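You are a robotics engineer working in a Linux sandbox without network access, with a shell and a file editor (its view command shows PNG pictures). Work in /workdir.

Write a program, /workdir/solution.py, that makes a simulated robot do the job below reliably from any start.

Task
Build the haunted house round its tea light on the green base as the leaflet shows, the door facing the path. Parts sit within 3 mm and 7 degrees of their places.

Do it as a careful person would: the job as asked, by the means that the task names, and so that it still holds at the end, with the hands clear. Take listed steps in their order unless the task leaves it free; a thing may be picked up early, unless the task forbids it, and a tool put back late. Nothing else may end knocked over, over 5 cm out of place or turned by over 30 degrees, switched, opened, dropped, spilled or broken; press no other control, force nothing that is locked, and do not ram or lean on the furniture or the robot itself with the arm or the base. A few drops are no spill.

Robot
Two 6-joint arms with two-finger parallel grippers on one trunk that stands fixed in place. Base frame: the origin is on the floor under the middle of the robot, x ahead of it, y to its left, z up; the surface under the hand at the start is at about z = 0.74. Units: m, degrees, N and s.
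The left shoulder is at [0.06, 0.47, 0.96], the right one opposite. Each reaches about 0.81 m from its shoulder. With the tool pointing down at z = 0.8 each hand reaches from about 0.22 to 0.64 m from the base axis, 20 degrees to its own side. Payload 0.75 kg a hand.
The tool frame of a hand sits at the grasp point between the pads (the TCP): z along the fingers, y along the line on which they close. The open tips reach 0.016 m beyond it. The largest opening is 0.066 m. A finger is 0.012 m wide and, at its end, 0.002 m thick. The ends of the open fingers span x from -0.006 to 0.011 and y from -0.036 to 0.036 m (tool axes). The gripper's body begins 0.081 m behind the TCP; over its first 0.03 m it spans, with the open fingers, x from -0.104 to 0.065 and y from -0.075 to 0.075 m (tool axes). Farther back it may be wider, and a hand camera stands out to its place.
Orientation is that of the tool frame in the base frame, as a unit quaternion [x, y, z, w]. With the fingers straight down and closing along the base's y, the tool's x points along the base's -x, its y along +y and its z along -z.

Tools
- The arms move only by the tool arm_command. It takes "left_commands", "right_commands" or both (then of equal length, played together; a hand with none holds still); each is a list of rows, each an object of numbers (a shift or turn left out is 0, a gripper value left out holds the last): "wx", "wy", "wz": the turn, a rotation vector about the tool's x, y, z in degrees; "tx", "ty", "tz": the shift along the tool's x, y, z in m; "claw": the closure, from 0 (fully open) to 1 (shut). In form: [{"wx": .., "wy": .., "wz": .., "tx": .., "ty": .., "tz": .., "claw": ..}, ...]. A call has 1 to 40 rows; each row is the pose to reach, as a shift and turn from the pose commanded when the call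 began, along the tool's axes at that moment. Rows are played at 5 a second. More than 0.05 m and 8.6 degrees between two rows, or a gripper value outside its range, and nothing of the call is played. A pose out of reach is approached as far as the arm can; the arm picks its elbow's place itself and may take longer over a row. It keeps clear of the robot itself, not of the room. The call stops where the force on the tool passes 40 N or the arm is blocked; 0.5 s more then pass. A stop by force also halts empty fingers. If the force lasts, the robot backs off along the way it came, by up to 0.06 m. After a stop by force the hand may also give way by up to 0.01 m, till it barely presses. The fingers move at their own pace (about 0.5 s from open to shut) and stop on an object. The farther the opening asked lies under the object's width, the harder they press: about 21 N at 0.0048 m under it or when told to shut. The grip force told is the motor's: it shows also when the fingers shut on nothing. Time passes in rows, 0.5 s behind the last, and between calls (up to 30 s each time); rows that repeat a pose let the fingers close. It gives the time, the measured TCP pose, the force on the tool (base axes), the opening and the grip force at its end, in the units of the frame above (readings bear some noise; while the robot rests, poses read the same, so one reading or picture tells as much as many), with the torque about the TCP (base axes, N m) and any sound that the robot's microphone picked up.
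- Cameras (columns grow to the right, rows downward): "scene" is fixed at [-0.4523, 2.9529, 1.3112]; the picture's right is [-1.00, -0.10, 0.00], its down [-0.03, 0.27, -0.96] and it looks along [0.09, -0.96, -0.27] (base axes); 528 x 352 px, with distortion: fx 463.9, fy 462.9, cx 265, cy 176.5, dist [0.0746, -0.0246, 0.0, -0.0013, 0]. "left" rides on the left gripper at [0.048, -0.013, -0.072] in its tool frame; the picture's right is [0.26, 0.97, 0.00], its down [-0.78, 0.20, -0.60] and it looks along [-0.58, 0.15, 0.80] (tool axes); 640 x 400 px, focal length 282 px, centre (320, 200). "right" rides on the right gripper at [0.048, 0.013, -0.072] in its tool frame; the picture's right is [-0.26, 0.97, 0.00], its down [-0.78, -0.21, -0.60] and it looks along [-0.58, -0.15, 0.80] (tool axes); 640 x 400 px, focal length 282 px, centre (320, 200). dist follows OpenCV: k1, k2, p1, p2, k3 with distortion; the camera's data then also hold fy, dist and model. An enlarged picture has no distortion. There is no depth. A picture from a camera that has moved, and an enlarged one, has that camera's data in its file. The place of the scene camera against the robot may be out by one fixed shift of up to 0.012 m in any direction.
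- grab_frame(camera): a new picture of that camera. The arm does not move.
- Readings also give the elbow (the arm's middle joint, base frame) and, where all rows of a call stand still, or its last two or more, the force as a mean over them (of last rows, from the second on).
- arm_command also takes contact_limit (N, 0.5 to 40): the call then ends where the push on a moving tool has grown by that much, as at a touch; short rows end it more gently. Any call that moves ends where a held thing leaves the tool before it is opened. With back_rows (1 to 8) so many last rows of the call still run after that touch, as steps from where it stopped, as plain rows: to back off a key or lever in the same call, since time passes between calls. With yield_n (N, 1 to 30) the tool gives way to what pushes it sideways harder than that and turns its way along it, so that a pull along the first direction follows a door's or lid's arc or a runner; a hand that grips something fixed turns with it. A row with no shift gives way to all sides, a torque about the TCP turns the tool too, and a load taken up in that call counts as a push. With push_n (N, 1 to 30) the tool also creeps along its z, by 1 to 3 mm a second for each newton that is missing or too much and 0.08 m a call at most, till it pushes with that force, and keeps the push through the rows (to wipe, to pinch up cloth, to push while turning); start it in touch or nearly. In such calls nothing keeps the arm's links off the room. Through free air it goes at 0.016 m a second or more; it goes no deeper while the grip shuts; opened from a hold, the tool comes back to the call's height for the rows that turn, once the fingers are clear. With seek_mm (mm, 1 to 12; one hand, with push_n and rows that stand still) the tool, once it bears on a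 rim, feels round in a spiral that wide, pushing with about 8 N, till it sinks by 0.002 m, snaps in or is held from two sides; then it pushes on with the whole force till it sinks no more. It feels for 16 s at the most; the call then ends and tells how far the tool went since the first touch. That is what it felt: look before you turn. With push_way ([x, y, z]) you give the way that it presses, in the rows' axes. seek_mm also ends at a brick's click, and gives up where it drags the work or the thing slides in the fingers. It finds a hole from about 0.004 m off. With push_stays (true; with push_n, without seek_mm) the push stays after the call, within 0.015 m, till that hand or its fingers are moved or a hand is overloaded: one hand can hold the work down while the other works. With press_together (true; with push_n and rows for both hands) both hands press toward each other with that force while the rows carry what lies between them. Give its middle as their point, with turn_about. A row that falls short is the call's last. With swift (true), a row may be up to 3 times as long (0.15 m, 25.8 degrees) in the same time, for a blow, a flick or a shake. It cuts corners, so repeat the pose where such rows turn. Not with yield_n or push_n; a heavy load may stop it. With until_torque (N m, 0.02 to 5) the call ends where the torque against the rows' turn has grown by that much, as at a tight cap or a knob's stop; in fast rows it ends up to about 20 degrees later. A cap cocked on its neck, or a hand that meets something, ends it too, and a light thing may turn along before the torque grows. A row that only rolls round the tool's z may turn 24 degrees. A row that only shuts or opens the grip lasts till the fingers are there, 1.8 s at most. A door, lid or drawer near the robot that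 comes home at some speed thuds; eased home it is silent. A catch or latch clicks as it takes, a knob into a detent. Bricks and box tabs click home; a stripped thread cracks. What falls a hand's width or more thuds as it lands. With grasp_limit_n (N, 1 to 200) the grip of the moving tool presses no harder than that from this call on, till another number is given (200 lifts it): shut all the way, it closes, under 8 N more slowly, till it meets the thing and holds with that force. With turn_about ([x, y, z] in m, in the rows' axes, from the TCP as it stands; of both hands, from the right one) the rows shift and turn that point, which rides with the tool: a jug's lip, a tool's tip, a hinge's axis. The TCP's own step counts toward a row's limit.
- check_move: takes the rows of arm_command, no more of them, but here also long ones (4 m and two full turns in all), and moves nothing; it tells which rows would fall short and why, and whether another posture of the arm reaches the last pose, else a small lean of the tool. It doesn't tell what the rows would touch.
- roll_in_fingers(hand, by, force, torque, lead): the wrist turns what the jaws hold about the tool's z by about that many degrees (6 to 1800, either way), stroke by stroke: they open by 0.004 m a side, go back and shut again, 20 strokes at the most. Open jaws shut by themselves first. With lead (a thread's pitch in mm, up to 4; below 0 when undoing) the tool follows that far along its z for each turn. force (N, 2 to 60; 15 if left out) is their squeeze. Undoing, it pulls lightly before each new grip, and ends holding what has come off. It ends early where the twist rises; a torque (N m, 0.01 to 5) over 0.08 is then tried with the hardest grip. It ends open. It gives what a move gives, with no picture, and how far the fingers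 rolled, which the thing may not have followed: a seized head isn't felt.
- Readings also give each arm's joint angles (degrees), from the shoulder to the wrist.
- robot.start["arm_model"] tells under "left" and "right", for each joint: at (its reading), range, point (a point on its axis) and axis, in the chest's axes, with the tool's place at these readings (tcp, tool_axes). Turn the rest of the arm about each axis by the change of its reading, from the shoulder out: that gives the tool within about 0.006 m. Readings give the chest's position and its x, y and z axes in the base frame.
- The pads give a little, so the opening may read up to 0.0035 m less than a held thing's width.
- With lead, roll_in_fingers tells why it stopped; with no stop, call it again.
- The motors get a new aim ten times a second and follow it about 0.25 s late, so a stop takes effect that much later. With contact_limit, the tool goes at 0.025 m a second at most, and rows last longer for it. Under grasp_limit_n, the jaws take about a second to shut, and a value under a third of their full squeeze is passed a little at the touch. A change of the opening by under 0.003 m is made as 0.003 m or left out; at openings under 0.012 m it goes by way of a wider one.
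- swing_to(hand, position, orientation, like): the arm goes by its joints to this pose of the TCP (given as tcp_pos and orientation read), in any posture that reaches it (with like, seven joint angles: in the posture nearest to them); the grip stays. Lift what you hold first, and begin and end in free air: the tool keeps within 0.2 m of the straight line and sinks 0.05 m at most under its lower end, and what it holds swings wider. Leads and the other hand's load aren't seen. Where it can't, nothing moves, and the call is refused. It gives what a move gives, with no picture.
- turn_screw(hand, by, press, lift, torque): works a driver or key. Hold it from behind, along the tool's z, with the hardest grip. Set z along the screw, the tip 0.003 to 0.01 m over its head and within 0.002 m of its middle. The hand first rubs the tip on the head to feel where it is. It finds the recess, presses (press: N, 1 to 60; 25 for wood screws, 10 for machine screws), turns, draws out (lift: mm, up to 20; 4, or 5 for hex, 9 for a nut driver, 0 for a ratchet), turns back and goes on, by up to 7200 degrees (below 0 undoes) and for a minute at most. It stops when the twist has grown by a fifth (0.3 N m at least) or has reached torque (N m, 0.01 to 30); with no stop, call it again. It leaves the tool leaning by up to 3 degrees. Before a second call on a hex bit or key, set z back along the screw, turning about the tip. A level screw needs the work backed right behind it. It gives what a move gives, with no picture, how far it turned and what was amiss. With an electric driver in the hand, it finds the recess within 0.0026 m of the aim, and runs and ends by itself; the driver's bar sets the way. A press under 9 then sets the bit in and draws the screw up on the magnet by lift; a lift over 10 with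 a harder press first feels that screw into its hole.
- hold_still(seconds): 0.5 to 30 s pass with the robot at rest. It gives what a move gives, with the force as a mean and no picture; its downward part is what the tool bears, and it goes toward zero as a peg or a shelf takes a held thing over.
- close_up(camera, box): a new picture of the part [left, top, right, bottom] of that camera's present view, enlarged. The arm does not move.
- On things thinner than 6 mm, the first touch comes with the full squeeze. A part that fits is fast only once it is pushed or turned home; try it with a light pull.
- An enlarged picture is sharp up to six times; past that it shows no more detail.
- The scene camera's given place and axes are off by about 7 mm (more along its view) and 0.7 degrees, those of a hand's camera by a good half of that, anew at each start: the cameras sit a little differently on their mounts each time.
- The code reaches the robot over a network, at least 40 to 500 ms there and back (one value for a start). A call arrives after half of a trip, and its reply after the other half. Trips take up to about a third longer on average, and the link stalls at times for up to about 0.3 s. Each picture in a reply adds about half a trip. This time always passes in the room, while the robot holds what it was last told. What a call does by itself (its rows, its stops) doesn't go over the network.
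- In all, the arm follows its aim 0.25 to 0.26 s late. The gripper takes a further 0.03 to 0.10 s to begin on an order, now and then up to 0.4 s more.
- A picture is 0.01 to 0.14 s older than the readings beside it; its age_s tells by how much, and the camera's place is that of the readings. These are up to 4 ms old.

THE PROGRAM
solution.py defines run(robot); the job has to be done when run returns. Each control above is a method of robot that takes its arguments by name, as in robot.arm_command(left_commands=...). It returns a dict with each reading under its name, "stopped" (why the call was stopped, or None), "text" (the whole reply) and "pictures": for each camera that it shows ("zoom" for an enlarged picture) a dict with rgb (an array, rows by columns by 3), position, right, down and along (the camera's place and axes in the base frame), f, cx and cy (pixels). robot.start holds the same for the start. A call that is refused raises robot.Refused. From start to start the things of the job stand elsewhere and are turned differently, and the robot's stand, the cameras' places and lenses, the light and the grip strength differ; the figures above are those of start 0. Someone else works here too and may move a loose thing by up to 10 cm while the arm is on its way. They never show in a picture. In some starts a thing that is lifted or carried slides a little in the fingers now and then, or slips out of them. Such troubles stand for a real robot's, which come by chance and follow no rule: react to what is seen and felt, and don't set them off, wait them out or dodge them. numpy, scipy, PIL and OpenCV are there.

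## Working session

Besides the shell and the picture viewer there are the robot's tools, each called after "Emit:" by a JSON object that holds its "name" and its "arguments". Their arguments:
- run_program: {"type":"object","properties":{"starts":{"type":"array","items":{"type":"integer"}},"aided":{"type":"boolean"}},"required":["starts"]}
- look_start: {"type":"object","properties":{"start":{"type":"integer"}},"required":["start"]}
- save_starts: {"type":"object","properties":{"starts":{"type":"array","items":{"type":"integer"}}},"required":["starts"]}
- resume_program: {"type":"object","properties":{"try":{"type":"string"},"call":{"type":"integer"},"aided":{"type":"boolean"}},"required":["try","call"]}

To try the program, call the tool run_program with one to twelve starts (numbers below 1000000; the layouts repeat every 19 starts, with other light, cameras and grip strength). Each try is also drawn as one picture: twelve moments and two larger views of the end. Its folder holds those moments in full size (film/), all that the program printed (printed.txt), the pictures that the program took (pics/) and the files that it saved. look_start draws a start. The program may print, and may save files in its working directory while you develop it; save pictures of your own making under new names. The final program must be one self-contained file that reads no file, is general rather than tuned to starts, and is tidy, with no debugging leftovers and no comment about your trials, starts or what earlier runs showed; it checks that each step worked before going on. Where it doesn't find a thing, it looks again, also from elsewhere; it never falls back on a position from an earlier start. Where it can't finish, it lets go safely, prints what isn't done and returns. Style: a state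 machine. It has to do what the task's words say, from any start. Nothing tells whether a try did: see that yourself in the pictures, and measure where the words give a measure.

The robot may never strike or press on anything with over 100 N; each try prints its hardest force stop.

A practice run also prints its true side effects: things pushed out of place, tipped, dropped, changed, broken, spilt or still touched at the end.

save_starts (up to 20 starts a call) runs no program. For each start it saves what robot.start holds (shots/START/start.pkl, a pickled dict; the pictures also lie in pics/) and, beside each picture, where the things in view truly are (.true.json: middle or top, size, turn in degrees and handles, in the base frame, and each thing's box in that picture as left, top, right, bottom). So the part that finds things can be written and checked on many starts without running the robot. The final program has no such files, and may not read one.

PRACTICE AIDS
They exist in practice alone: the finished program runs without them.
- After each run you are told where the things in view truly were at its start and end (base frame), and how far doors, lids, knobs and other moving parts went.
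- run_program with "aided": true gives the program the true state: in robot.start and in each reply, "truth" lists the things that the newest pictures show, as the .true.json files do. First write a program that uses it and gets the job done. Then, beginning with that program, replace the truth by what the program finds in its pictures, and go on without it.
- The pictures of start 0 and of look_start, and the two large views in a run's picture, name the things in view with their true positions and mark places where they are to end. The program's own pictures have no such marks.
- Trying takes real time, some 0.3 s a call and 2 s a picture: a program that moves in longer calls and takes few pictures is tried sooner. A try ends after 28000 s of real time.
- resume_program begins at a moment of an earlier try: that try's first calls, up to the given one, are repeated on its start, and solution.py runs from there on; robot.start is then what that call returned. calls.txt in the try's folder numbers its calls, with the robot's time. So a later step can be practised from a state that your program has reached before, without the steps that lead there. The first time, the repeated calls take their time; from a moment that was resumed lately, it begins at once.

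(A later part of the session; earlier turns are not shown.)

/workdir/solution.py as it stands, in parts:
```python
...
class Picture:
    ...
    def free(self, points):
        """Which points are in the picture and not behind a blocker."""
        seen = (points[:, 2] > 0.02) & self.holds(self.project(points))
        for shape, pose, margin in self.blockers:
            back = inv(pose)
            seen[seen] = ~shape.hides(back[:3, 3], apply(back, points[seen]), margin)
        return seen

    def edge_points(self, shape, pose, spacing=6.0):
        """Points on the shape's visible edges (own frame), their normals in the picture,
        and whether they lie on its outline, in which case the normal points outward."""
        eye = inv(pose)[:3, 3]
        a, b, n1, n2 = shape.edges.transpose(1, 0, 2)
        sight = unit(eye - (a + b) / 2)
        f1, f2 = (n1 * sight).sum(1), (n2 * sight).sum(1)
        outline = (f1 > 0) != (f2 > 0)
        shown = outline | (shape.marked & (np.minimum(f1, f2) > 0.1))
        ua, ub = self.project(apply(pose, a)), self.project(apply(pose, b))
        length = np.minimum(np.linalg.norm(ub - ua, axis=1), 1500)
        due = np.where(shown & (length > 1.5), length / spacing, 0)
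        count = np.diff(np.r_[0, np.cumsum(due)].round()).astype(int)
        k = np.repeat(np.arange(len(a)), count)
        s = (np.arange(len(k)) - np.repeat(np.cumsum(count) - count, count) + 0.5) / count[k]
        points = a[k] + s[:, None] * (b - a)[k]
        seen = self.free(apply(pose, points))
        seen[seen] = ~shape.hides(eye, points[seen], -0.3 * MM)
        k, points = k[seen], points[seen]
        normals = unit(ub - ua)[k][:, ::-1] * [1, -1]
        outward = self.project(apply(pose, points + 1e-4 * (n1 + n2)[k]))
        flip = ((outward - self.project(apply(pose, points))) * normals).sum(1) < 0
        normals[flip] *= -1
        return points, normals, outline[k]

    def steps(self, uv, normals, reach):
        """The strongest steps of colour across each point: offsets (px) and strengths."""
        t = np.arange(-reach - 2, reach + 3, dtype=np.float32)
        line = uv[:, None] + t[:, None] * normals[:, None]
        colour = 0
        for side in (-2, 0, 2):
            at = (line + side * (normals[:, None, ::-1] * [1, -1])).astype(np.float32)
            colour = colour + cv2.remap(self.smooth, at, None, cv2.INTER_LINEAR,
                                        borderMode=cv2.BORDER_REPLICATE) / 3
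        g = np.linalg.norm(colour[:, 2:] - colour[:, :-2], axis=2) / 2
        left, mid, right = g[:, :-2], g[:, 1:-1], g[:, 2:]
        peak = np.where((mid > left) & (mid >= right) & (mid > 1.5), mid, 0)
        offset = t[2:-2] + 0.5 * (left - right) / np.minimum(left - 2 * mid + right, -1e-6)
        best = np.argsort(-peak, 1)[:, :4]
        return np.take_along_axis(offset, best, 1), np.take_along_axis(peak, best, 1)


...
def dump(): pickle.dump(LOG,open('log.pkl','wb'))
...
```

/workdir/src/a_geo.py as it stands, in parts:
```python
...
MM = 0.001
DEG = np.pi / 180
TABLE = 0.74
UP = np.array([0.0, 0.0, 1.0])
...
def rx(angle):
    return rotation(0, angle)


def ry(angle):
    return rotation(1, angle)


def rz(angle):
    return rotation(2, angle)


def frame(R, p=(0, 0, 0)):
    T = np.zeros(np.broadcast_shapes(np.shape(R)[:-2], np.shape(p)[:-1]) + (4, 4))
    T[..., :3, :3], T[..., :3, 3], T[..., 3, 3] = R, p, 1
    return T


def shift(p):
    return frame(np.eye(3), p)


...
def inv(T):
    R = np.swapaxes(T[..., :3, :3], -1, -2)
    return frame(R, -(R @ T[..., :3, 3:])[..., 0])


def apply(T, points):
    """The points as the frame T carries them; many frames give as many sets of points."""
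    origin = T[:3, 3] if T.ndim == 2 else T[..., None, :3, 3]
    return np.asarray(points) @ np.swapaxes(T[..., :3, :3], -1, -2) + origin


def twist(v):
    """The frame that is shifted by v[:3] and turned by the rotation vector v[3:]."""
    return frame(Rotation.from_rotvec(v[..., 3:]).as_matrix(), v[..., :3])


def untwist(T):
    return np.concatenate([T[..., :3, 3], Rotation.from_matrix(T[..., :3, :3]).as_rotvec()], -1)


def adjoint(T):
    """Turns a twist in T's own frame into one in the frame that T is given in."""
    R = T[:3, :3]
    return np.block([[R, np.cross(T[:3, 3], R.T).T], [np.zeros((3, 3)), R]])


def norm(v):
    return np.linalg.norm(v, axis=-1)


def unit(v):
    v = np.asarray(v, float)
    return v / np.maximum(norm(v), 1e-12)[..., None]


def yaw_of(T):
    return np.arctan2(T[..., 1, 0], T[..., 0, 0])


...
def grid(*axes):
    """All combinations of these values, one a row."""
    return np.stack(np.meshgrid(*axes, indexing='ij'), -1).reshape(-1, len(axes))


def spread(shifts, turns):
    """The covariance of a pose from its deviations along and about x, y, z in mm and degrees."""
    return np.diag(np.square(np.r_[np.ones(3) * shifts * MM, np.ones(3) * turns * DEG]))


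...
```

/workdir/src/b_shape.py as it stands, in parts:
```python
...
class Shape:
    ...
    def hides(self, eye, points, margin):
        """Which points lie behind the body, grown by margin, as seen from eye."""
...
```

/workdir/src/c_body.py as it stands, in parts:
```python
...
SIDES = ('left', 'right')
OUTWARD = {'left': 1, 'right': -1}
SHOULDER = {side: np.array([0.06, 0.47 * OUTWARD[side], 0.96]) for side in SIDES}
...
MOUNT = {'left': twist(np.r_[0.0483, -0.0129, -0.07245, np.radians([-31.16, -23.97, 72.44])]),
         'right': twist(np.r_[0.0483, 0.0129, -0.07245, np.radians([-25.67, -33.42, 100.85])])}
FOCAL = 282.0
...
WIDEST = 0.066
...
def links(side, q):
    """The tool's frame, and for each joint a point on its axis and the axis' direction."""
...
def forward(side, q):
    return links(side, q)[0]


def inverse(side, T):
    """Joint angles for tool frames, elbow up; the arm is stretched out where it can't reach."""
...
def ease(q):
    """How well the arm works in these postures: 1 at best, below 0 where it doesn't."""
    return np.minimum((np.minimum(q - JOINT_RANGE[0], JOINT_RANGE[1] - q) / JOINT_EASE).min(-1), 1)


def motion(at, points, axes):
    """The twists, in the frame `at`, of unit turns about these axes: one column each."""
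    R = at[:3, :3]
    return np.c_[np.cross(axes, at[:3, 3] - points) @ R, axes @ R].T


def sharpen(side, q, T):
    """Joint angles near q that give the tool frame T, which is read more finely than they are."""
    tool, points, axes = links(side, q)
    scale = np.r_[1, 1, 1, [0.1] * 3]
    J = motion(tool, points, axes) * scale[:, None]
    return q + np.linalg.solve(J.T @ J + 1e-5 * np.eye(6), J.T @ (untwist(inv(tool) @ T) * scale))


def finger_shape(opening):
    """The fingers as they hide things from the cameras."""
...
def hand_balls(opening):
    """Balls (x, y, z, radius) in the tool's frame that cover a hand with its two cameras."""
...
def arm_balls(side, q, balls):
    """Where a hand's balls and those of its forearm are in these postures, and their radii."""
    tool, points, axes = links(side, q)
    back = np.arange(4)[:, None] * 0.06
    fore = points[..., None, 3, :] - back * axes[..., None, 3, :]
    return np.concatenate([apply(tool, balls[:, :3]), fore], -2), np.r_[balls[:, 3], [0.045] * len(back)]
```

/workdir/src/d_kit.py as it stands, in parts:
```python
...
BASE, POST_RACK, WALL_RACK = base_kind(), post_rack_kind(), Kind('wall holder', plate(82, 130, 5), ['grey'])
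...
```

```bash
cd /workdir/src
cat > e_vis.py <<'E'
from d_kit import *
#---
# ---------------------------------------------------------------- pictures

class View:
    """What a hand camera sees from one pose of its tool."""

    def __init__(self, tool, mount, fingers):
        self.f, self.centre, self.size = FOCAL, np.array([319.5, 199.5]), np.array([640, 400])
        self.fingers, self.blockers = fingers, []
        self.put(tool, mount)

    def put(self, tool, mount):
        self.tool, self.camera = tool, tool @ mount
        self.eye, self.inward = self.camera[:3, 3], inv(self.camera)

    def among(self, blockers):
        """The same view with these (shape, pose) in the way."""
        view = copy.copy(self)
        view.blockers = blockers
        return view

    def project(self, points):
        P = apply(self.inward, points)
        return P[..., :2] / np.maximum(P[..., 2:], 1e-3) * self.f + self.centre

    def onto(self, uv, point, normal=UP):
        """Where the rays through these pixels meet a plane."""
        xy = (np.asarray(uv, float) - self.centre) / self.f
        rays = xy @ self.camera[:3, :2].T + self.camera[:3, 2]
        return self.eye + rays * ((point - self.eye) @ normal / (rays @ normal))[..., None]

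    def scale(self, point):
        """Pixels to the metre at this point."""
        return self.f / max(apply(self.inward, point)[2], 0.02)

    def sees(self, points):
        uv = self.project(points)
        seen = ((uv >= 3) & (uv <= self.size - 4)).all(-1) & (apply(self.inward, points)[:, 2] > 0.02)
        for shape, pose in [(self.fingers, self.tool)] + self.blockers:
            if seen.any():
                back = inv(pose)
                margin = MM if shape is self.fingers else 0.2 * MM
                seen[seen] = ~shape.hides(apply(back, self.eye), apply(back, points[seen]), margin)
        return seen

    def edge_points(self, shape, pose, spacing=6.0):
        """Points on the shape's visible edges (own frame), their normals in the picture,
        and whether they lie on its outline, where the normal points outward."""
        eye = apply(inv(pose), self.eye)
        a, b, n1, n2 = shape.edges.transpose(1, 0, 2)
        sight = unit(eye - (a + b) / 2)
        f1, f2 = (n1 * sight).sum(1), (n2 * sight).sum(1)
        outline = (f1 > 0) != (f2 > 0)
        shown = outline | (shape.marked & (np.minimum(f1, f2) > 0.1))
        run = self.project(apply(pose, b)) - self.project(apply(pose, a))
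        due = np.where(shown & (norm(run) > 0.7), np.minimum(norm(run), 1500) / spacing, 0)
        count = np.diff(np.r_[0, np.cumsum(due)].round()).astype(int)
        k = np.repeat(np.arange(len(a)), count)
        s = (np.arange(len(k)) - np.repeat(np.cumsum(count) - count, count) + 0.5) / count[k]
        points = a[k] + s[:, None] * (b - a)[k]
        seen = self.sees(apply(pose, points))
        seen[seen] = ~shape.hides(eye, points[seen], -0.3 * MM)
        k, points = k[seen], points[seen]
        normals = unit(run)[k][:, ::-1] * [1, -1]
        outward = self.project(apply(pose, points + 1e-4 * (n1 + n2)[k])) - self.project(apply(pose, points))
        normals[(outward * normals).sum(1) < 0] *= -1
        return points, normals, outline[k]

    def rates(self, pose, points, normals):
        """How fast these edge points move along their normals as the pose is twisted."""
        seen = self.inward @ pose
        P = apply(seen, points)
        grad = np.c_[normals, -(P[:, :2] * normals).sum(1) / P[:, 2]] * (self.f / P[:, 2:]) @ seen[:3, :3]
        return np.c_[grad, np.cross(points, grad)]

    def jitter(self, pose):
        """The covariance that the doubt about the camera's own pose lends to a pose seen by it."""
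        lever = adjoint(inv(pose) @ self.camera)
        return lever @ spread(0.2, 0.05) @ lever.T


class Picture(View):
    def __init__(self, data, side, q, tool, mount, fingers):
        super().__init__(tool, mount, fingers)
        self.side, self.q = side, q
        self.rgb = np.ascontiguousarray(np.asarray(data['rgb'])[..., :3])
        self.f, self.centre = float(data['f']), np.array([data['cx'], data['cy']], float) - 0.5
        self.size = np.array(self.rgb.shape[1::-1])
        self.smooth = cv2.GaussianBlur(self.rgb.astype(np.float32), (0, 0), 0.8)

    def colour_at(self, uv):
        return cv2.remap(self.smooth, uv.astype(np.float32), None, cv2.INTER_LINEAR, borderMode=cv2.BORDER_REPLICATE)

    def mask(self, colours):
        r, g, b = np.moveaxis(self.smooth, -1, 0)
        return (g > 1.2 * r) & (g > 1.3 * b) & (g > 25)

    def blobs(self, colours, least):
        """The middles and areas (px) of the patches of these colours, largest first."""
        _, _, stats, middles = cv2.connectedComponentsWithStats(self.mask(colours).astype(np.uint8))
        return [(middles[k], stats[k, 4]) for k in np.argsort(-stats[:, 4]) if k and stats[k, 4] >= least]

    def steps(self, uv, normals, reach):
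        """The strongest steps of colour across each point: offsets (px) and strengths."""
        t = np.arange(-reach - 2, reach + 3.0)
        line = uv[:, None] + t[:, None] * normals[:, None]
        colour = sum(self.colour_at(line + k * normals[:, None, ::-1] * [1, -1]) for k in (-1.5, 0, 1.5)) / 3
        g = norm(colour[:, 2:] - colour[:, :-2]) / 2
        left, mid, right = g[:, :-2], g[:, 1:-1], g[:, 2:]
        peak = np.where((mid > left) & (mid >= right) & (mid > 1.5), mid, 0)
        offset = t[2:-2] + 0.5 * (left - right) / np.minimum(left - 2 * mid + right, -1e-6)
        best = np.argsort(-peak, 1)[:, :4]
        return np.take_along_axis(offset, best, 1), np.take_along_axis(peak, best, 1)


class Fit:
    """A pose fitted to edges, its covariance, and how many edge points were looked for and met."""

    def __init__(self, pose, cov, count=0, met=0):
        self.pose, self.cov, self.count, self.met = pose, cov, count, met
        self.share = met / max(count, 1)


def fit_edges(picture, shape, start, cov, reaches=(6, 4, 3), expected=None):
    """Moves the pose till the shape's edges lie on the picture's; cov is that of the expected pose."""
    pose, prior = start, np.linalg.inv(cov)
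    expected = start if expected is None else expected
    spacing = np.clip(shape.radius * picture.scale(apply(pose, shape.middle)) / 12, 2, 6)
    for reach in reaches:
        points, normals, _ = picture.edge_points(shape, pose, spacing)
        if len(points) < 6:
            return Fit(start, cov)
        uv = picture.project(apply(pose, points))
        offsets, strengths = picture.steps(uv, normals, reach)
        trust = strengths / (strengths + 5) * np.sqrt(strengths / np.maximum(strengths[:, :1], 1e-6))
        each = np.arange(len(points))
        for scale in np.array([1.3, 1.0, 0.75, 0.55, 0.5]) * reach:
            errors = ((picture.project(apply(pose, points)) - uv) * normals).sum(1)[:, None] - offsets
            weights = trust * np.clip(1 - (errors / scale) ** 2, 0, 1) ** 2
            e, w = errors[each, weights.argmax(1)], weights.max(1)
            J = picture.rates(pose, points, normals)
            weighted = J.T * w * spacing / 1.5 / scale ** 2
            info = weighted @ J + prior
            pose = pose @ twist(-np.linalg.solve(info, weighted @ e + prior @ untwist(inv(expected) @ pose)))
    return Fit(pose, np.linalg.inv(info), len(e), int(((w > 0.08) & (np.abs(e) < 1.2)).sum()))


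def search(picture, shape, colours, poses, window, normal=UP):
    """Slides the shape over a plane by up to `window` from each of these poses, which lie
    together. Returns (score, pose) for each, the best first."""
    middle = apply(poses[0], shape.middle)
    scale = picture.scale(middle)
    cell = max(1.0, shape.radius * scale / 32)
    n = int(np.ceil(window * scale / cell))
    half = int(1.6 * shape.radius * scale / cell) + 5
    corner = picture.project(middle) - (half + n) * cell
    if not np.all(np.abs(corner) < 3000):
        return []
    warp = np.c_[np.eye(2), -corner] / cell
    size = (2 * (half + n) + 1,) * 2
    small, tint = (cv2.warpAffine(cv2.GaussianBlur(image, (0, 0), 0.45 * cell), warp, size,
                                  borderMode=cv2.BORDER_REPLICATE)
                   for image in (picture.smooth, picture.mask(colours).astype(np.float32)))
    gy, gx = np.gradient(small, axis=(0, 1))
    across = np.array([norm(gx * np.cos(a) + gy * np.sin(a)) for a in np.arange(8) * np.pi / 8], np.float32)
    most = across.max(0) + 1e-6
    answers = [cv2.blur(cv2.dilate(a, np.ones((3, 3))), (3, 3)) for a in (across / most) ** 8 * most ** 2 / (most ** 2 + 25)]
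    windows = sliding_window_view(np.array(answers + [tint]), (2 * n + 1,) * 2, (1, 2))

    def mean(layer, at):
        u, v = np.clip(at.round().astype(int) - n, 0, 2 * half).T
        return windows[layer, v, u].sum(0) / (len(at) + 6)

    found = []
    for pose in poses:
        points, normals, outline = picture.edge_points(shape, pose, 2.5 * cell)
        at = (picture.project(apply(pose, points)) - corner) / cell
        way = np.round(np.arctan2(normals[:, 1], normals[:, 0]) * 8 / np.pi).astype(int) % 8
        score = mean(way, at) + 0.4 * mean(8, (at - 1.5 * normals)[outline]) - 0.2 * mean(8, (at + 2 * normals)[outline])
        v, u = np.unravel_index(score.argmax(), score.shape)
        here = apply(pose, shape.middle)
        there = picture.onto(picture.project(here) + (np.array([u, v]) - n) * cell, here, normal)
        found.append((float(score.max()), shift(there - here) @ pose))
    return sorted(found, key=lambda f: -f[0])


def reaches_for(picture, shape, pose):
    """How far to look for edges after a search, in pixels, pass by pass."""
    first = int(np.clip(shape.radius * picture.scale(apply(pose, shape.middle)) / 10, 4, 18))
    return first, (first + 4) // 2, 4, 3


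def find(picture, shape, colours, poses, window, cov, normal=UP, tries=3):
    """The fits that the best places of a search lead to, the best first."""
    fits = [fit_edges(picture, shape, pose, cov, reaches_for(picture, shape, pose))
            for _, pose in search(picture, shape, colours, poses, window, normal)[:tries]]
    return sorted(fits, key=lambda fit: -fit.met / (fit.count + 10))
E
cat > f_arm.py <<'E'
from e_vis import *
#---
# ---------------------------------------------------------------- calibration

class Calibration:
    """Each arm's joint offsets and the error of its camera's mount, found from views of the base."""

    DOUBT = np.r_[np.radians([0.6, 0.6, 0.6, 1.2, 1.2, 3.5]), [3 * MM] * 3, [0.4 * DEG] * 3]
    OWN = {'left': np.arange(12), 'right': np.arange(12, 24)}

    def __init__(self):
        self.errors = np.zeros(24)
        self.cov = np.diag(np.tile(self.DOUBT, 2) ** 2)
        self.places = []                        # where the base lay, one for each spell of rest
        self.views = []                         # (side, joints, base as seen, covariance, place)

    def offsets(self, side):
        return self.errors[self.OWN[side][:6]]

    def mount(self, side):
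        return twist(self.errors[self.OWN[side][6:]]) @ MOUNT[side]

    def tool(self, side, q):
        return forward(side, q + self.offsets(side))

    def rates(self, side, q, seen):
        """The base's pose by one view, and its derivatives by that arm's errors and the base's place."""
        tool, points, axes = links(side, q + self.offsets(side))
        pose = tool @ self.mount(side) @ seen
        return pose, np.c_[motion(pose, points, axes), adjoint(inv(pose) @ tool), -np.eye(6)[:, [0, 1, 5]]]

    def add(self, picture, fit, moved=False):
        """Takes in a view of the base, unless it disagrees with the others."""
        before = self.errors, self.cov, self.places, self.views
        if moved or not self.places:
            self.places = self.places + [frame(rz(yaw_of(fit.pose)), np.r_[fit.pose[:2, 3], TABLE])]
        view = picture.side, picture.q, picture.inward @ fit.pose, fit.cov + picture.jitter(fit.pose)
        self.views = self.views + [view + (len(self.places) - 1,)]
        agrees = self.solve() < 40
        if not agrees:
            self.errors, self.cov, self.places, self.views = before
        return agrees

    def solve(self):
        """Fits all views together and returns the misfit of the last."""
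        for _ in range(4):
            prior = np.r_[np.tile(self.DOUBT, 2) ** -2.0, np.ones(3 * len(self.places))]
            H, g = np.diag(prior), prior * np.r_[self.errors, np.zeros(3 * len(self.places))]
            for side, q, seen, cov, k in self.views:
                pose, J = self.rates(side, q, seen)
                e, W = untwist(inv(self.places[k]) @ pose), np.linalg.inv(cov)
                used = np.r_[self.OWN[side], 24 + 3 * k + np.arange(3)]
                H[np.ix_(used, used)] += J.T @ W @ J
                g[used] += J.T @ W @ e
            step = -np.linalg.solve(H, g)
            self.errors = self.errors + step[:24]
            self.places = [T @ frame(rz(a), (x, y, 0)) for T, (x, y, a) in zip(self.places, step[24:].reshape(-1, 3))]
        self.cov = np.linalg.inv(H)
        return e @ W @ e

    def worth(self, side, posture):
        """How much a view of the base from this posture would tell."""
        seen = inv(forward(side, posture) @ self.mount(side)) @ self.places[-1]
        J = self.rates(side, posture - self.offsets(side), seen)[1]
        used = np.r_[self.OWN[side], len(self.cov) - 3 + np.arange(3)]
        return np.linalg.slogdet(J @ self.cov[np.ix_(used, used)] @ J.T + spread(0.3, 0.07))[1]


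# ---------------------------------------------------------------- an arm

class Interrupted(Exception):
    """A move ended early."""


class Arm:
    """One arm. Postures and frames are true ones; only `q` and `aim` are as the motors count."""

    # How far each joint stays beyond its aim while its angle rises and while it falls.
    LAG = np.radians([[-0.16, 0.35, -0.05, -0.12, -0.2, -0.15], [0.16, 2.2, 0.6, 0.12, 0.26, 0.15]])
    READ = [0, 1, 3, 4, 5, 6]

    def __init__(self, robot, side, calibration):
        self.robot, self.side, self.calibration = robot, side, calibration
        self.signs = np.array([-1, 1, 1, -1, 1, -1]) if side == 'left' else np.ones(6)
        self.note(robot.start)
        self.skew = robot.start['pictures'][side]['position'] - (forward(side, self.q) @ MOUNT[side])[:3, 3]
        self.aim, self.lag = forward(side, self.q), self.LAG
        self.opening, self.load = self.width, None

    def note(self, reply):
        side = self.side
        read = frame(Rotation.from_quat(reply[side + '_orientation']).as_matrix(), reply[side + '_tcp_pos'])
        self.q = sharpen(side, np.radians(reply[side + '_joint angles'])[self.READ] * self.signs, read)
        self.width = reply[side + '_width']

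    @property
    def posture(self):
        return self.q + self.calibration.offsets(self.side)

    @property
    def pose(self):
        return self.calibration.tool(self.side, self.q)

    def balls(self):
        """Balls round the hand and what it holds, in the tool's frame."""
        balls = hand_balls(self.opening)
        if self.load:
            held = self.load.kind.balls
            balls = np.r_[balls, np.c_[apply(self.load.place, held[:, :3]), held[:, 3]]]
        return balls

    def swing(self, posture):
        """Goes by the joints, which also makes the commanded pose a known one."""
        q = posture - self.calibration.offsets(self.side) - self.LAG.mean(0)
        self.aim, like = forward(self.side, q), np.zeros(7)
        like[self.READ] = np.degrees(q) * self.signs
        self.note(self.robot.swing_to(hand=self.side, position=self.aim[:3, 3].tolist(), like=like.tolist(),
                                      orientation=Rotation.from_matrix(self.aim[:3, :3]).as_quat().tolist()))

    def play(self, aims, opening=None):
        for first in range(0, len(aims), 40):
            part = aims[first:first + 40]
            values = (untwist(inv(self.aim) @ part) / np.r_[1, 1, 1, DEG, DEG, DEG]).round(7).tolist()
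            rows = [dict(zip(('tx', 'ty', 'tz', 'wx', 'wy', 'wz'), v)) for v in values]
            if opening is not None:
                rows = [dict(row, claw=float(np.clip(1 - opening / WIDEST, 0, 1))) for row in rows]
                self.opening = opening
            reply = self.robot.arm_command(**{self.side + '_commands': rows})
            self.note(reply)
            self.aim = part[-1]
            if reply['stopped']:
                raise Interrupted(reply['stopped'])

    def grip(self, opening):
        self.play(self.aim[None], opening)

    def travel(self, route, opening=None, pace=0.04):
        """Goes through these postures, straight in the joints, aiming off by their lag."""
        corners, q = [inverse(self.side, self.aim)], self.q
        for goal in np.array(route) - self.calibration.offsets(self.side):
            lag = np.where(np.abs(goal - q) < 0.1 * DEG, q - corners[-1], np.where(goal > q, *self.LAG))
            corners += [q - lag, goal - lag]
            q = goal
        dense = np.concatenate([np.linspace(a, b, 30) for a, b in zip(corners, corners[1:])])
        frames = forward(self.side, dense)
        moves = untwist(inv(frames[:-1]) @ frames[1:])
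        gone = np.r_[0, np.cumsum(np.maximum(norm(moves[:, :3]) / pace, norm(moves[:, 3:]) / (7.5 * DEG)) + 1e-9)]
        rows = np.arange(1, np.ceil(gone[-1]) + 3)
        speed = np.r_[np.minimum(np.minimum(rows, rows[::-1]), 3), 0]
        at = np.cumsum(speed) / speed.sum() * gone[-1]
        self.play(forward(self.side, np.array([np.interp(at, gone, joint) for joint in dense.T]).T), opening)
        self.lag = self.LAG

    def view(self, posture=None):
        tool = self.pose if posture is None else forward(self.side, posture)
        return View(tool, self.calibration.mount(self.side), finger_shape(self.opening))

    def picture(self, points=None, border=0.0):
        """A new picture, enlarged to these points with a border round them."""
        zoom, view = 1, self.view()
        if points is not None:
            uv = view.project(points)
            pad = border * view.scale(points.mean(0))
            low, high = np.clip([uv.min(0) - pad, uv.max(0) + pad], 0, view.size)
            zoom = min((view.size / np.maximum(high - low, 1)).min(), 5)
        if zoom < 1.2:
            data = self.robot.grab_frame(camera=self.side)['pictures'][self.side]
        else:
            half = view.size / zoom / 2
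            middle = np.clip((low + high) / 2, half, view.size - half)
            box = np.r_[middle - half, middle + half].round().astype(int).tolist()
            data = self.robot.close_up(camera=self.side, box=box)['pictures']['zoom']
        u, _, vt = np.linalg.svd(np.c_[data['right'], data['down'], data['along']])
        q = sharpen(self.side, self.q, frame(u @ vt, data['position'] - self.skew) @ inv(MOUNT[self.side]))
        return Picture(data, self.side, q, self.calibration.tool(self.side, q), self.calibration.mount(self.side), view.fingers)


def looking(side, eye, point, roll=0.0):
    """The postures in which the camera at `eye` has the point in the part of its view that
    the fingers leave free."""
    ahead = unit(point - eye)
    left = unit(np.cross(UP, ahead))
    R = np.stack([left, np.cross(ahead, left), ahead], -1) @ rz(roll) @ rx(-17 * DEG)
    return inverse(side, frame(R, eye) @ inv(MOUNT[side]))


def lookouts(side, point, distances, heights, bearings, rolls):
    """All postures with ease that look at the point from these distances and angles (degrees);
    the bearing counts from the direction to the shoulder."""
    far, high, bearing, roll = grid(distances, *map(np.radians, (heights, bearings, rolls))).T
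    home = SHOULDER[side] - point
    eyes = point + far[:, None] * (rz(np.arctan2(home[1], home[0]) + bearing) @ ry(-high))[..., 0]
    postures = looking(side, eyes, point, roll)
    return postures[ease(postures) > 0.3]
E
cat > x_survey.py <<'E'
from f_arm import *
#---
OVERVIEWS = [((0.16, 0.40, 1.16), (0.42, 0.36, TABLE)), ((0.42, 0.42, 1.13), (0.50, 0.08, TABLE)),
             ((0.26, 0.20, 1.10), (0.68, 0.10, TABLE + 0.05)), ((0.18, 0.12, 1.16), (0.42, 0.04, TABLE))]

def run(robot):
    cal = Calibration(); arms = {s: Arm(robot, s, cal) for s in SIDES}
    views = {s: [looking(s, *(np.array(v) * [1, OUTWARD[s], 1])) for v in OVERVIEWS] for s in SIDES}
    for s in SIDES: arms[s].swing(views[s][0])
    def study(arm, guess, window, turns):
        p = arm.picture(apply(guess, BASE.shape.corners), window)
        fits = find(p, BASE.shape, BASE.colours, guess @ frame(rz(np.radians(turns))), window, spread(20, 4))
        ok = fits and fits[0].share > 0.6 and fits[0].count > 80 and cal.add(p, fits[0])
        print(arm.side[0], [round(f.share, 2) for f in fits], fits[0].count, ok, round(cal.solve(), 1) if ok else '', end=' | ')
    for s in SIDES:
        arm = arms[s]
        for k, q in enumerate(views[s]):
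            if k: arm.travel([q])
            p = arm.picture()
            guess = cal.places[-1] if cal.places else None
            if guess is None:
                fits = []
                for uv, area in p.blobs(BASE.colours, 800)[:3]:
                    at = p.onto(uv, UP * (TABLE + 0.014)) - UP * 0.014
                    fits += find(p, BASE.shape, BASE.colours, frame(rz(np.radians(np.arange(0, 360, 8))), at), 0.05, spread(20, 4))
                best = max(fits, key=lambda f: f.met, default=None)
                if best and best.share > 0.65 and best.count > 80: guess = best.pose
            if guess is not None and arm.view().sees(apply(guess, BASE.shape.corners)).mean() > 0.6: study(arm, guess, 0.03, (-6, 0, 6))
        for _ in range(4):
            base = cal.places[-1]
            Q = lookouts(s, base[:3, 3], (0.27, 0.33, 0.4, 0.48), (40, 50, 62, 75, 85), range(-75, 76, 25), range(-90, 91, 30))
            P, r = arm_balls(s, Q, arm.balls())
            Q = Q[((P[..., 2] - r > TABLE + 0.15) & (P[..., 0] + r < 0.55) & (P[..., 1] * OUTWARD[s] - r > -0.2)).all(1)]
            q = max(Q, key=lambda q: cal.worth(s, q) - 0.5 * np.abs(q - arm.posture).max())
            arm.travel([q]); study(arm, base, 0.015, (0,))
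        arm.travel([views[s][0]])
    print('\n', cal.places[-1][:2, 3].round(4), round(yaw_of(cal.places[-1]) / DEG, 2))
E
cat > z_record.py <<'E'
#---
import pickle as _pickle, traceback as _tb
_run = run
class _Recorder:
    def __init__(self, robot):
        self.robot, self.Refused, self.start = robot, robot.Refused, robot.start
        self.log = [('start', {}, self.strip(robot.start))]
    def strip(self, r):
        r = dict(r); r['pictures'] = {k: {a: b for a, b in p.items() if a != 'rgb'} for k, p in (r.get('pictures') or {}).items()}
        return r
    def __getattr__(self, name):
        def call(**kw):
            try: r = getattr(self.robot, name)(**kw)
            except self.Refused as e:
                self.log.append((name, kw, str(e))); raise
            self.log.append((name, kw, self.strip(r))); return r
        return call
def run(robot):
    rec = _Recorder(robot)
    try: _run(rec)
    except Exception: print(_tb.format_exc()[-900:])
    finally: _pickle.dump(rec.log, open('log.pkl', 'wb'))
E
cat > build.sh <<'E'
#!/bin/bash
# build.sh [files after the core]  -> ../solution.py
cd /workdir/src; (cat a_geo.py; for f in b_shape.py c_body.py d_kit.py e_vis.py f_arm.py "$@"; do echo; echo; sed '1,/^#---/d' $f; done) > ../solution.py
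E
chmod +x build.sh; ./build.sh x_survey.py z_record.py
python - <<'E'
from x_survey import *
np.set_printoptions(precision=1,suppress=True)
for s in SIDES:
    for v in OVERVIEWS:
        q=looking(s,*(np.array(v)*[1,OUTWARD[s],1])); print(s,q/DEG,round(float(ease(q)),2),forward(s,q)[:3,3]*1000)
    for b in ((.57,0,.74),(.31,.17,.74),(.5,.17,.74)):
        Q = lookouts(s, np.array(b), (0.27, 0.33, 0.4, 0.48), (40, 50, 62, 75, 85), range(-75, 76, 25), range(-90, 91, 30))
        P, r = arm_balls(s, Q, hand_balls(.066)); print(len(Q),((P[..., 2] - r > TABLE + 0.15) & (P[..., 0] + r < 0.55) & (P[..., 1] * OUTWARD[s] - r > -0.2)).all(1).sum())
E
```

```text
left [-31.1 -40.7 117.4   4.7  91.8  -6.9] 1.0 [ 223.7  390.3 1100. ]
left [ -7.6   0.7  87.9 -20.8  83.6  84.9] 1.0 [ 437.   348.3 1081.8]
left [-57.2  -8.6 104.7  27.   60.2 -37.6] 1.0 [ 340.1  181.  1068.9]
left [-68.3   5.4  76.5   8.7  90.6 -34.3] 1.0 [ 240.1  100.1 1098.9]
246 121
767 639
648 369
right [ 31.1 -40.7 117.4  -4.7  91.8   6.9] 1.0 [ 223.6 -390.2 1100. ]
right [  7.6   0.7  87.9  20.8  83.6 -84.9] 1.0 [ 436.9 -348.3 1081.8]
right [ 57.2  -8.5 104.7 -26.9  60.2  37.5] 1.0 [ 340.1 -181.  1068.8]
right [68.3  5.5 76.5 -8.7 90.6 34.3] 1.0 [ 240.1 -100.  1098.9]
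246 121
265 185
140 86
```

Emit:
{"name": "run_program", "arguments": {"starts": [0,1,4,10,14,17]}}

```text
start 0: the program ran to its end; ended at 58 s after 40 calls; force stops 0; side effects: none; picture: runs/019_start0/film.png
truly, at the start (base frame, m): graveyard base middle [0.544, -0.031, 0.749], turned -17.0 degrees; battery tea light middle [0.339, 0.034, 0.758], turned -8.0 degrees; window wall middle [0.452, 0.202, 0.776], turned -103.0 degrees; window wall middle [0.421, 0.209, 0.776], turned -103.0 degrees; window wall middle [0.39, 0.216, 0.776], turned -103.0 degrees; door wall middle [0.359, 0.223, 0.776], turned -103.0 degrees; grooved corner post middle [0.506, -0.182, 0.782], turned -90.0 degrees; grooved corner post middle [0.506, -0.226, 0.782], turned -90.0 degrees; grooved corner post middle [0.506, -0.27, 0.782], turned -90.0 degrees; grooved corner post middle [0.506, -0.314, 0.782], turned -90.0 degrees; upper storey middle [0.563, 0.179, 0.768], turned -67.0 degrees; slate roof middle [0.36, 0.329, 0.758], turned -146.0 degrees; chimney middle [0.636, -0.189, 0.756], turned -147.0 degrees; chimney middle [0.309, -0.324, 0.756], turned 71.0 degrees; roof bat middle [0.448, -0.288, 0.775], turned -90.0 degrees; gravestone middle [0.39, -0.192, 0.766], turned -90.0 degrees
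truly, at the end (base frame, m): graveyard base middle [0.544, -0.031, 0.749], turned -17.0 degrees; battery tea light middle [0.339, 0.034, 0.758], turned -8.0 degrees; window wall middle [0.452, 0.202, 0.776], turned -103.0 degrees; window wall middle [0.421, 0.209, 0.776], turned -103.0 degrees; window wall middle [0.39, 0.216, 0.776], turned -103.0 degrees; door wall middle [0.359, 0.223, 0.776], turned -103.0 degrees; grooved corner post middle [0.506, -0.182, 0.782], turned -90.0 degrees; grooved corner post middle [0.506, -0.226, 0.782], turned -90.0 degrees; grooved corner post middle [0.506, -0.27, 0.782], turned -90.0 degrees; grooved corner post middle [0.506, -0.314, 0.782], turned -90.0 degrees; upper storey middle [0.563, 0.179, 0.768], turned -67.0 degrees; slate roof middle [0.36, 0.329, 0.758], turned -146.0 degrees; chimney middle [0.636, -0.189, 0.756], turned -147.0 degrees; chimney middle [0.309, -0.324, 0.756], turned 71.0 degrees; roof bat middle [0.448, -0.288, 0.775], turned -90.0 degrees; gravestone middle [0.39, -0.192, 0.766], turned -90.0 degrees
l [0.7, 0.52, 0.51] 385 True 0.3 | l [1.0, 1.0, 1.0] 454 True 25.2 | l [1.0, 1.0, 0.71] 408 True 7.1 | l [0.62] 344 False  | l [0.63] 344 False  | l [0.62] 344 False  | l [0.63] 344 False  | r [1.0, 1.0, 1.0] 497 True 0.1 | r [1.0, 1.0, 1.0] 446 True 1.9 | r [1.0, 1.0, 1.0] 363 True 3.0 | r [1.0] 326 True 16.9 | r [1.0] 368 True 14.7 | r [0.99] 330 True 8.1 | r [0.99] 330 True 5.6 | 
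 [ 0.5457 -0.0318] -17.45

start 1: the program ran to its end; ended at 75 s after 39 calls; force stops 0; side effects: none; picture: runs/019_start1/film.png
truly, at the start (base frame, m): graveyard base middle [0.49, 0.078, 0.749], turned -167.0 degrees; battery tea light middle [0.364, 0.418, 0.758], turned 179.0 degrees; window wall middle [0.43, 0.278, 0.776], turned -75.0 degrees; window wall middle [0.399, 0.269, 0.776], turned -75.0 degrees; window wall middle [0.368, 0.261, 0.776], turned -75.0 degrees; door wall middle [0.337, 0.253, 0.776], turned -75.0 degrees; grooved corner post middle [0.536, -0.076, 0.782], turned -78.0 degrees; grooved corner post middle [0.545, -0.119, 0.782], turned -78.0 degrees; grooved corner post middle [0.554, -0.162, 0.782], turned -78.0 degrees; grooved corner post middle [0.563, -0.205, 0.782], turned -78.0 degrees; upper storey middle [0.601, 0.258, 0.768], turned -171.0 degrees; slate roof middle [0.469, 0.378, 0.758], turned 20.0 degrees; chimney middle [0.291, -0.131, 0.756], turned -160.0 degrees; chimney middle [0.661, -0.087, 0.756], turned -118.0 degrees; roof bat middle [0.501, -0.192, 0.775], turned -78.0 degrees; gravestone middle [0.424, -0.111, 0.766], turned -78.0 degrees
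truly, at the end (base frame, m): graveyard base middle [0.49, 0.078, 0.749], turned -167.0 degrees; battery tea light middle [0.364, 0.418, 0.758], turned 179.0 degrees; window wall middle [0.43, 0.278, 0.776], turned -75.0 degrees; window wall middle [0.399, 0.269, 0.776], turned -75.0 degrees; window wall middle [0.368, 0.261, 0.776], turned -75.0 degrees; door wall middle [0.337, 0.253, 0.776], turned -75.0 degrees; grooved corner post middle [0.536, -0.076, 0.782], turned -78.0 degrees; grooved corner post middle [0.545, -0.119, 0.782], turned -78.0 degrees; grooved corner post middle [0.554, -0.162, 0.782], turned -78.0 degrees; grooved corner post middle [0.563, -0.205, 0.782], turned -78.0 degrees; upper storey middle [0.601, 0.258, 0.768], turned -171.0 degrees; slate roof middle [0.469, 0.378, 0.758], turned 20.0 degrees; chimney middle [0.291, -0.131, 0.756], turned -160.0 degrees; chimney middle [0.661, -0.087, 0.756], turned -118.0 degrees; roof bat middle [0.501, -0.192, 0.775], turned -78.0 degrees; gravestone middle [0.424, -0.111, 0.766], turned -78.0 degrees
l [1.0, 1.0, 1.0] 375 True 0.0 | l [1.0, 1.0, 0.71] 306 True 1.1 | l [1.0] 318 True 4.2 | l [1.0] 373 True 2.1 | l [1.0] 361 True 16.9 | l [1.0] 360 True 12.3 | r [1.0, 1.0, 0.36] 403 True 0.2 | r [1.0, 0.64, 0.63] 349 True 0.2 | r [1.0, 1.0, 1.0] 339 True 2.4 | r [0.99] 326 True 2.7 | r [1.0] 465 True 4.5 | r [1.0] 346 True 3.0 | r [0.99] 345 True 1.8 | 
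 [0.4934 0.0756] -167.28

start 4: the program ran to its end; ended at 66 s after 40 calls; force stops 0; side effects: none; picture: runs/019_start4/film.png
truly, at the start (base frame, m): graveyard base middle [0.53, 0.162, 0.749], turned -5.0 degrees; battery tea light middle [0.345, 0.138, 0.758], turned -157.0 degrees; window wall middle [0.494, 0.328, 0.776], turned -98.0 degrees; window wall middle [0.462, 0.333, 0.776], turned -98.0 degrees; window wall middle [0.43, 0.338, 0.776], turned -98.0 degrees; door wall middle [0.399, 0.343, 0.776], turned -98.0 degrees; grooved corner post middle [0.479, -0.036, 0.782], turned -65.0 degrees; grooved corner post middle [0.498, -0.076, 0.782], turned -65.0 degrees; grooved corner post middle [0.517, -0.116, 0.782], turned -65.0 degrees; grooved corner post middle [0.535, -0.156, 0.782], turned -65.0 degrees; upper storey middle [0.641, 0.451, 0.768], turned 108.0 degrees; slate roof middle [0.333, 0.444, 0.758], turned 9.0 degrees; chimney middle [0.401, -0.219, 0.747], turned 102.0 degrees; roof bat middle [0.472, -0.157, 0.775], turned -65.0 degrees; gravestone middle [0.379, -0.095, 0.766], turned -65.0 degrees; dead tree middle [0.435, -0.079, 0.778], turned -65.0 degrees
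truly, at the end (base frame, m): graveyard base middle [0.53, 0.162, 0.749], turned -5.0 degrees; battery tea light middle [0.345, 0.138, 0.758], turned -157.0 degrees; window wall middle [0.494, 0.328, 0.776], turned -98.0 degrees; window wall middle [0.462, 0.333, 0.776], turned -98.0 degrees; window wall middle [0.43, 0.338, 0.776], turned -98.0 degrees; door wall middle [0.399, 0.343, 0.776], turned -98.0 degrees; grooved corner post middle [0.479, -0.036, 0.782], turned -65.0 degrees; grooved corner post middle [0.498, -0.076, 0.782], turned -65.0 degrees; grooved corner post middle [0.517, -0.116, 0.782], turned -65.0 degrees; grooved corner post middle [0.535, -0.156, 0.782], turned -65.0 degrees; upper storey middle [0.641, 0.451, 0.768], turned 108.0 degrees; slate roof middle [0.333, 0.444, 0.758], turned 9.0 degrees; chimney middle [0.401, -0.219, 0.747], turned 102.0 degrees; chimney middle [0.63, 0.054, 0.756], turned 72.0 degrees; roof bat middle [0.472, -0.157, 0.775], turned -65.0 degrees; gravestone middle [0.379, -0.095, 0.766], turned -65.0 degrees
l [1.0, 1.0, 1.0] 257 True 0.2 | l [1.0, 1.0, 1.0] 380 True 1.5 | l [0.99, 0.99, 0.99] 364 True 0.3 | l [1.0] 374 True 5.8 | l [1.0] 350 True 5.4 | l [1.0] 350 True 2.0 | l [1.0] 349 True 0.8 | r [0.99, 0.99, 0.99] 421 True 0.0 | r [1.0, 1.0, 1.0] 436 True 0.8 | r [1.0, 1.0, 1.0] 321 True 3.3 | r [0.99] 328 True 4.7 | r [1.0] 420 True 7.3 | r [1.0] 420 True 4.7 | r [1.0] 326 True 5.8 | 
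 [0.524  0.1655] -4.13

start 10: the program ran to its end; ended at 76 s after 39 calls; force stops 0; side effects: none; picture: runs/019_start10/film.png
truly, at the start (base frame, m): graveyard base middle [0.485, 0.119, 0.749], turned -170.0 degrees; battery tea light middle [0.394, 0.399, 0.758], turned -132.0 degrees; window wall middle [0.394, 0.303, 0.776], turned -82.0 degrees; window wall middle [0.363, 0.298, 0.776], turned -82.0 degrees; door wall middle [0.331, 0.294, 0.776], turned -82.0 degrees; grooved corner post middle [0.607, -0.041, 0.782], turned -75.0 degrees; grooved corner post middle [0.618, -0.083, 0.782], turned -75.0 degrees; grooved corner post middle [0.63, -0.126, 0.782], turned -75.0 degrees; grooved corner post middle [0.641, -0.168, 0.782], turned -75.0 degrees; upper storey middle [0.578, 0.301, 0.768], turned -119.0 degrees; slate roof middle [0.659, 0.436, 0.758], turned -40.0 degrees; chimney middle [0.412, -0.049, 0.756], turned -84.0 degrees; chimney middle [0.428, -0.276, 0.756], turned 39.0 degrees; roof bat middle [0.578, -0.158, 0.775], turned -75.0 degrees; gravestone middle [0.498, -0.081, 0.766], turned -75.0 degrees; dead tree middle [0.556, -0.075, 0.778], turned -75.0 degrees
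truly, at the end (base frame, m): graveyard base middle [0.485, 0.119, 0.749], turned -170.0 degrees; battery tea light middle [0.394, 0.399, 0.758], turned -132.0 degrees; window wall middle [0.426, 0.307, 0.776], turned -82.0 degrees; window wall middle [0.394, 0.303, 0.776], turned -82.0 degrees; window wall middle [0.363, 0.298, 0.776], turned -82.0 degrees; door wall middle [0.331, 0.294, 0.776], turned -82.0 degrees; grooved corner post middle [0.607, -0.041, 0.782], turned -75.0 degrees; grooved corner post middle [0.618, -0.083, 0.782], turned -75.0 degrees; grooved corner post middle [0.63, -0.126, 0.782], turned -75.0 degrees; grooved corner post middle [0.641, -0.168, 0.782], turned -75.0 degrees; upper storey middle [0.578, 0.301, 0.768], turned -119.0 degrees; slate roof middle [0.659, 0.436, 0.758], turned -40.0 degrees; chimney middle [0.412, -0.049, 0.756], turned -84.0 degrees; chimney middle [0.428, -0.276, 0.756], turned 39.0 degrees; roof bat middle [0.578, -0.158, 0.775], turned -75.0 degrees; gravestone middle [0.498, -0.081, 0.766], turned -75.0 degrees
l [1.0, 1.0, 0.45] 435 True 0.0 | l [0.99, 0.99, 0.71] 349 True 0.6 | l [0.99] 349 True 0.6 | l [1.0] 433 True 2.0 | l [1.0] 362 True 2.0 | l [1.0] 362 True 1.2 | r [1.0, 1.0, 1.0] 428 True 0.0 | r [1.0, 1.0, 1.0] 410 True 2.3 | r [0.73, 0.73, 0.73] 258 False  | r [1.0] 322 True 23.3 | r [1.0] 475 False  | r [1.0] 472 False  | r [1.0] 477 False  | 
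 [0.4837 0.1189] -169.97

start 14: the program ran to its end; ended at 61 s after 40 calls; force stops 0; side effects: none; picture: runs/019_start14/film.png
truly, at the start (base frame, m): graveyard base middle [0.537, -0.011, 0.749], turned -177.0 degrees; battery tea light middle [0.281, 0.37, 0.758], turned -71.0 degrees; window wall middle [0.476, 0.257, 0.776], turned -80.0 degrees; window wall middle [0.444, 0.251, 0.776], turned -80.0 degrees; window wall middle [0.413, 0.246, 0.776], turned -80.0 degrees; door wall middle [0.381, 0.24, 0.776], turned -80.0 degrees; grooved corner post middle [0.38, -0.093, 0.782], turned -99.0 degrees; grooved corner post middle [0.373, -0.136, 0.782], turned -99.0 degrees; grooved corner post middle [0.366, -0.179, 0.782], turned -99.0 degrees; grooved corner post middle [0.359, -0.223, 0.782], turned -99.0 degrees; upper storey middle [0.573, 0.193, 0.768], turned 82.0 degrees; slate roof middle [0.374, 0.098, 0.758], turned 3.0 degrees; chimney middle [0.361, 0.012, 0.756], turned -113.0 degrees; chimney middle [0.398, -0.001, 0.756], turned 1.0 degrees; roof bat middle [0.306, -0.188, 0.775], turned -99.0 degrees; gravestone middle [0.264, -0.085, 0.766], turned -99.0 degrees
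truly, at the end (base frame, m): graveyard base middle [0.537, -0.011, 0.749], turned -177.0 degrees; battery tea light middle [0.281, 0.37, 0.758], turned -71.0 degrees; window wall middle [0.476, 0.257, 0.776], turned -80.0 degrees; window wall middle [0.444, 0.251, 0.776], turned -80.0 degrees; window wall middle [0.413, 0.246, 0.776], turned -80.0 degrees; door wall middle [0.381, 0.24, 0.776], turned -80.0 degrees; grooved corner post middle [0.38, -0.093, 0.782], turned -99.0 degrees; grooved corner post middle [0.373, -0.136, 0.782], turned -99.0 degrees; grooved corner post middle [0.366, -0.179, 0.782], turned -99.0 degrees; grooved corner post middle [0.359, -0.223, 0.782], turned -99.0 degrees; upper storey middle [0.573, 0.193, 0.768], turned 82.0 degrees; slate roof middle [0.374, 0.098, 0.758], turned 3.0 degrees; chimney middle [0.361, 0.012, 0.756], turned -113.0 degrees; chimney middle [0.398, -0.001, 0.756], turned 1.0 degrees; roof bat middle [0.306, -0.188, 0.775], turned -99.0 degrees; gravestone middle [0.264, -0.085, 0.766], turned -99.0 degrees
l [0.62, 0.62, 0.61] 404 True 1.1 | l [0.32, 0.26, 0.23] 441 False  | l [0.33, 0.3, 0.24] 363 False  | l [0.39] 393 False  | l [0.36] 395 False  | l [0.37] 427 False  | l [0.37] 427 False  | r [1.0, 1.0, 1.0] 435 True 0.1 | r [1.0, 1.0, 1.0] 455 True 1.3 | r [0.99, 0.99, 0.99] 339 True 2.3 | r [1.0] 326 True 0.9 | r [1.0] 329 True 2.8 | r [0.99] 327 True 0.4 | r [1.0] 328 True 0.4 | 
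 [ 0.5336 -0.0092] -176.77

start 17: the program ran to its end; ended at 82 s after 40 calls; force stops 0; side effects: none; picture: runs/019_start17/film.png
truly, at the start (base frame, m): graveyard base middle [0.568, -0.012, 0.749], turned -180.0 degrees; battery tea light middle [0.356, -0.036, 0.758], turned 93.0 degrees; window wall middle [0.425, 0.215, 0.776], turned -112.0 degrees; window wall middle [0.396, 0.226, 0.776], turned -112.0 degrees; window wall middle [0.366, 0.238, 0.776], turned -112.0 degrees; door wall middle [0.336, 0.25, 0.776], turned -112.0 degrees; grooved corner post middle [0.5, -0.182, 0.782], turned -102.0 degrees; grooved corner post middle [0.491, -0.225, 0.782], turned -102.0 degrees; grooved corner post middle [0.482, -0.268, 0.782], turned -102.0 degrees; grooved corner post middle [0.473, -0.311, 0.782], turned -102.0 degrees; upper storey middle [0.604, 0.176, 0.768], turned 40.0 degrees; slate roof middle [0.537, 0.322, 0.758], turned -62.0 degrees; chimney middle [0.572, -0.328, 0.756], turned 176.0 degrees; chimney middle [0.7, -0.266, 0.756], turned -27.0 degrees; roof bat middle [0.422, -0.274, 0.775], turned -102.0 degrees; gravestone middle [0.384, -0.169, 0.766], turned -102.0 degrees
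truly, at the end (base frame, m): graveyard base middle [0.568, -0.012, 0.749], turned -180.0 degrees; battery tea light middle [0.356, -0.036, 0.758], turned 93.0 degrees; window wall middle [0.425, 0.215, 0.776], turned -112.0 degrees; window wall middle [0.396, 0.226, 0.776], turned -112.0 degrees; window wall middle [0.366, 0.238, 0.776], turned -112.0 degrees; door wall middle [0.336, 0.25, 0.776], turned -112.0 degrees; grooved corner post middle [0.5, -0.182, 0.782], turned -102.0 degrees; grooved corner post middle [0.491, -0.225, 0.782], turned -102.0 degrees; grooved corner post middle [0.482, -0.268, 0.782], turned -102.0 degrees; grooved corner post middle [0.473, -0.311, 0.782], turned -102.0 degrees; upper storey middle [0.604, 0.176, 0.768], turned 40.0 degrees; slate roof middle [0.537, 0.322, 0.758], turned -62.0 degrees; chimney middle [0.572, -0.328, 0.756], turned 176.0 degrees; chimney middle [0.7, -0.266, 0.756], turned -27.0 degrees; roof bat middle [0.422, -0.274, 0.775], turned -102.0 degrees; gravestone middle [0.384, -0.169, 0.766], turned -102.0 degrees
l [1.0, 1.0, 1.0] 434 True 0.0 | l [1.0, 1.0, 1.0] 467 True 0.0 | l [0.99, 0.99, 0.65] 378 True 2.0 | l [1.0] 332 True 3.3 | l [0.97] 473 True 2.1 | l [1.0] 318 True 1.2 | l [1.0] 318 True 1.2 | r [0.99, 0.99, 0.99] 452 True 0.1 | r [1.0, 1.0, 1.0] 456 True 0.6 | r [1.0, 1.0, 1.0] 341 True 2.1 | r [1.0] 327 True 9.8 | r [1.0] 487 True 9.7 | r [0.97] 331 True 5.6 | r [0.97] 332 True 2.2 | 
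 [ 0.5663 -0.0084] -179.51
```

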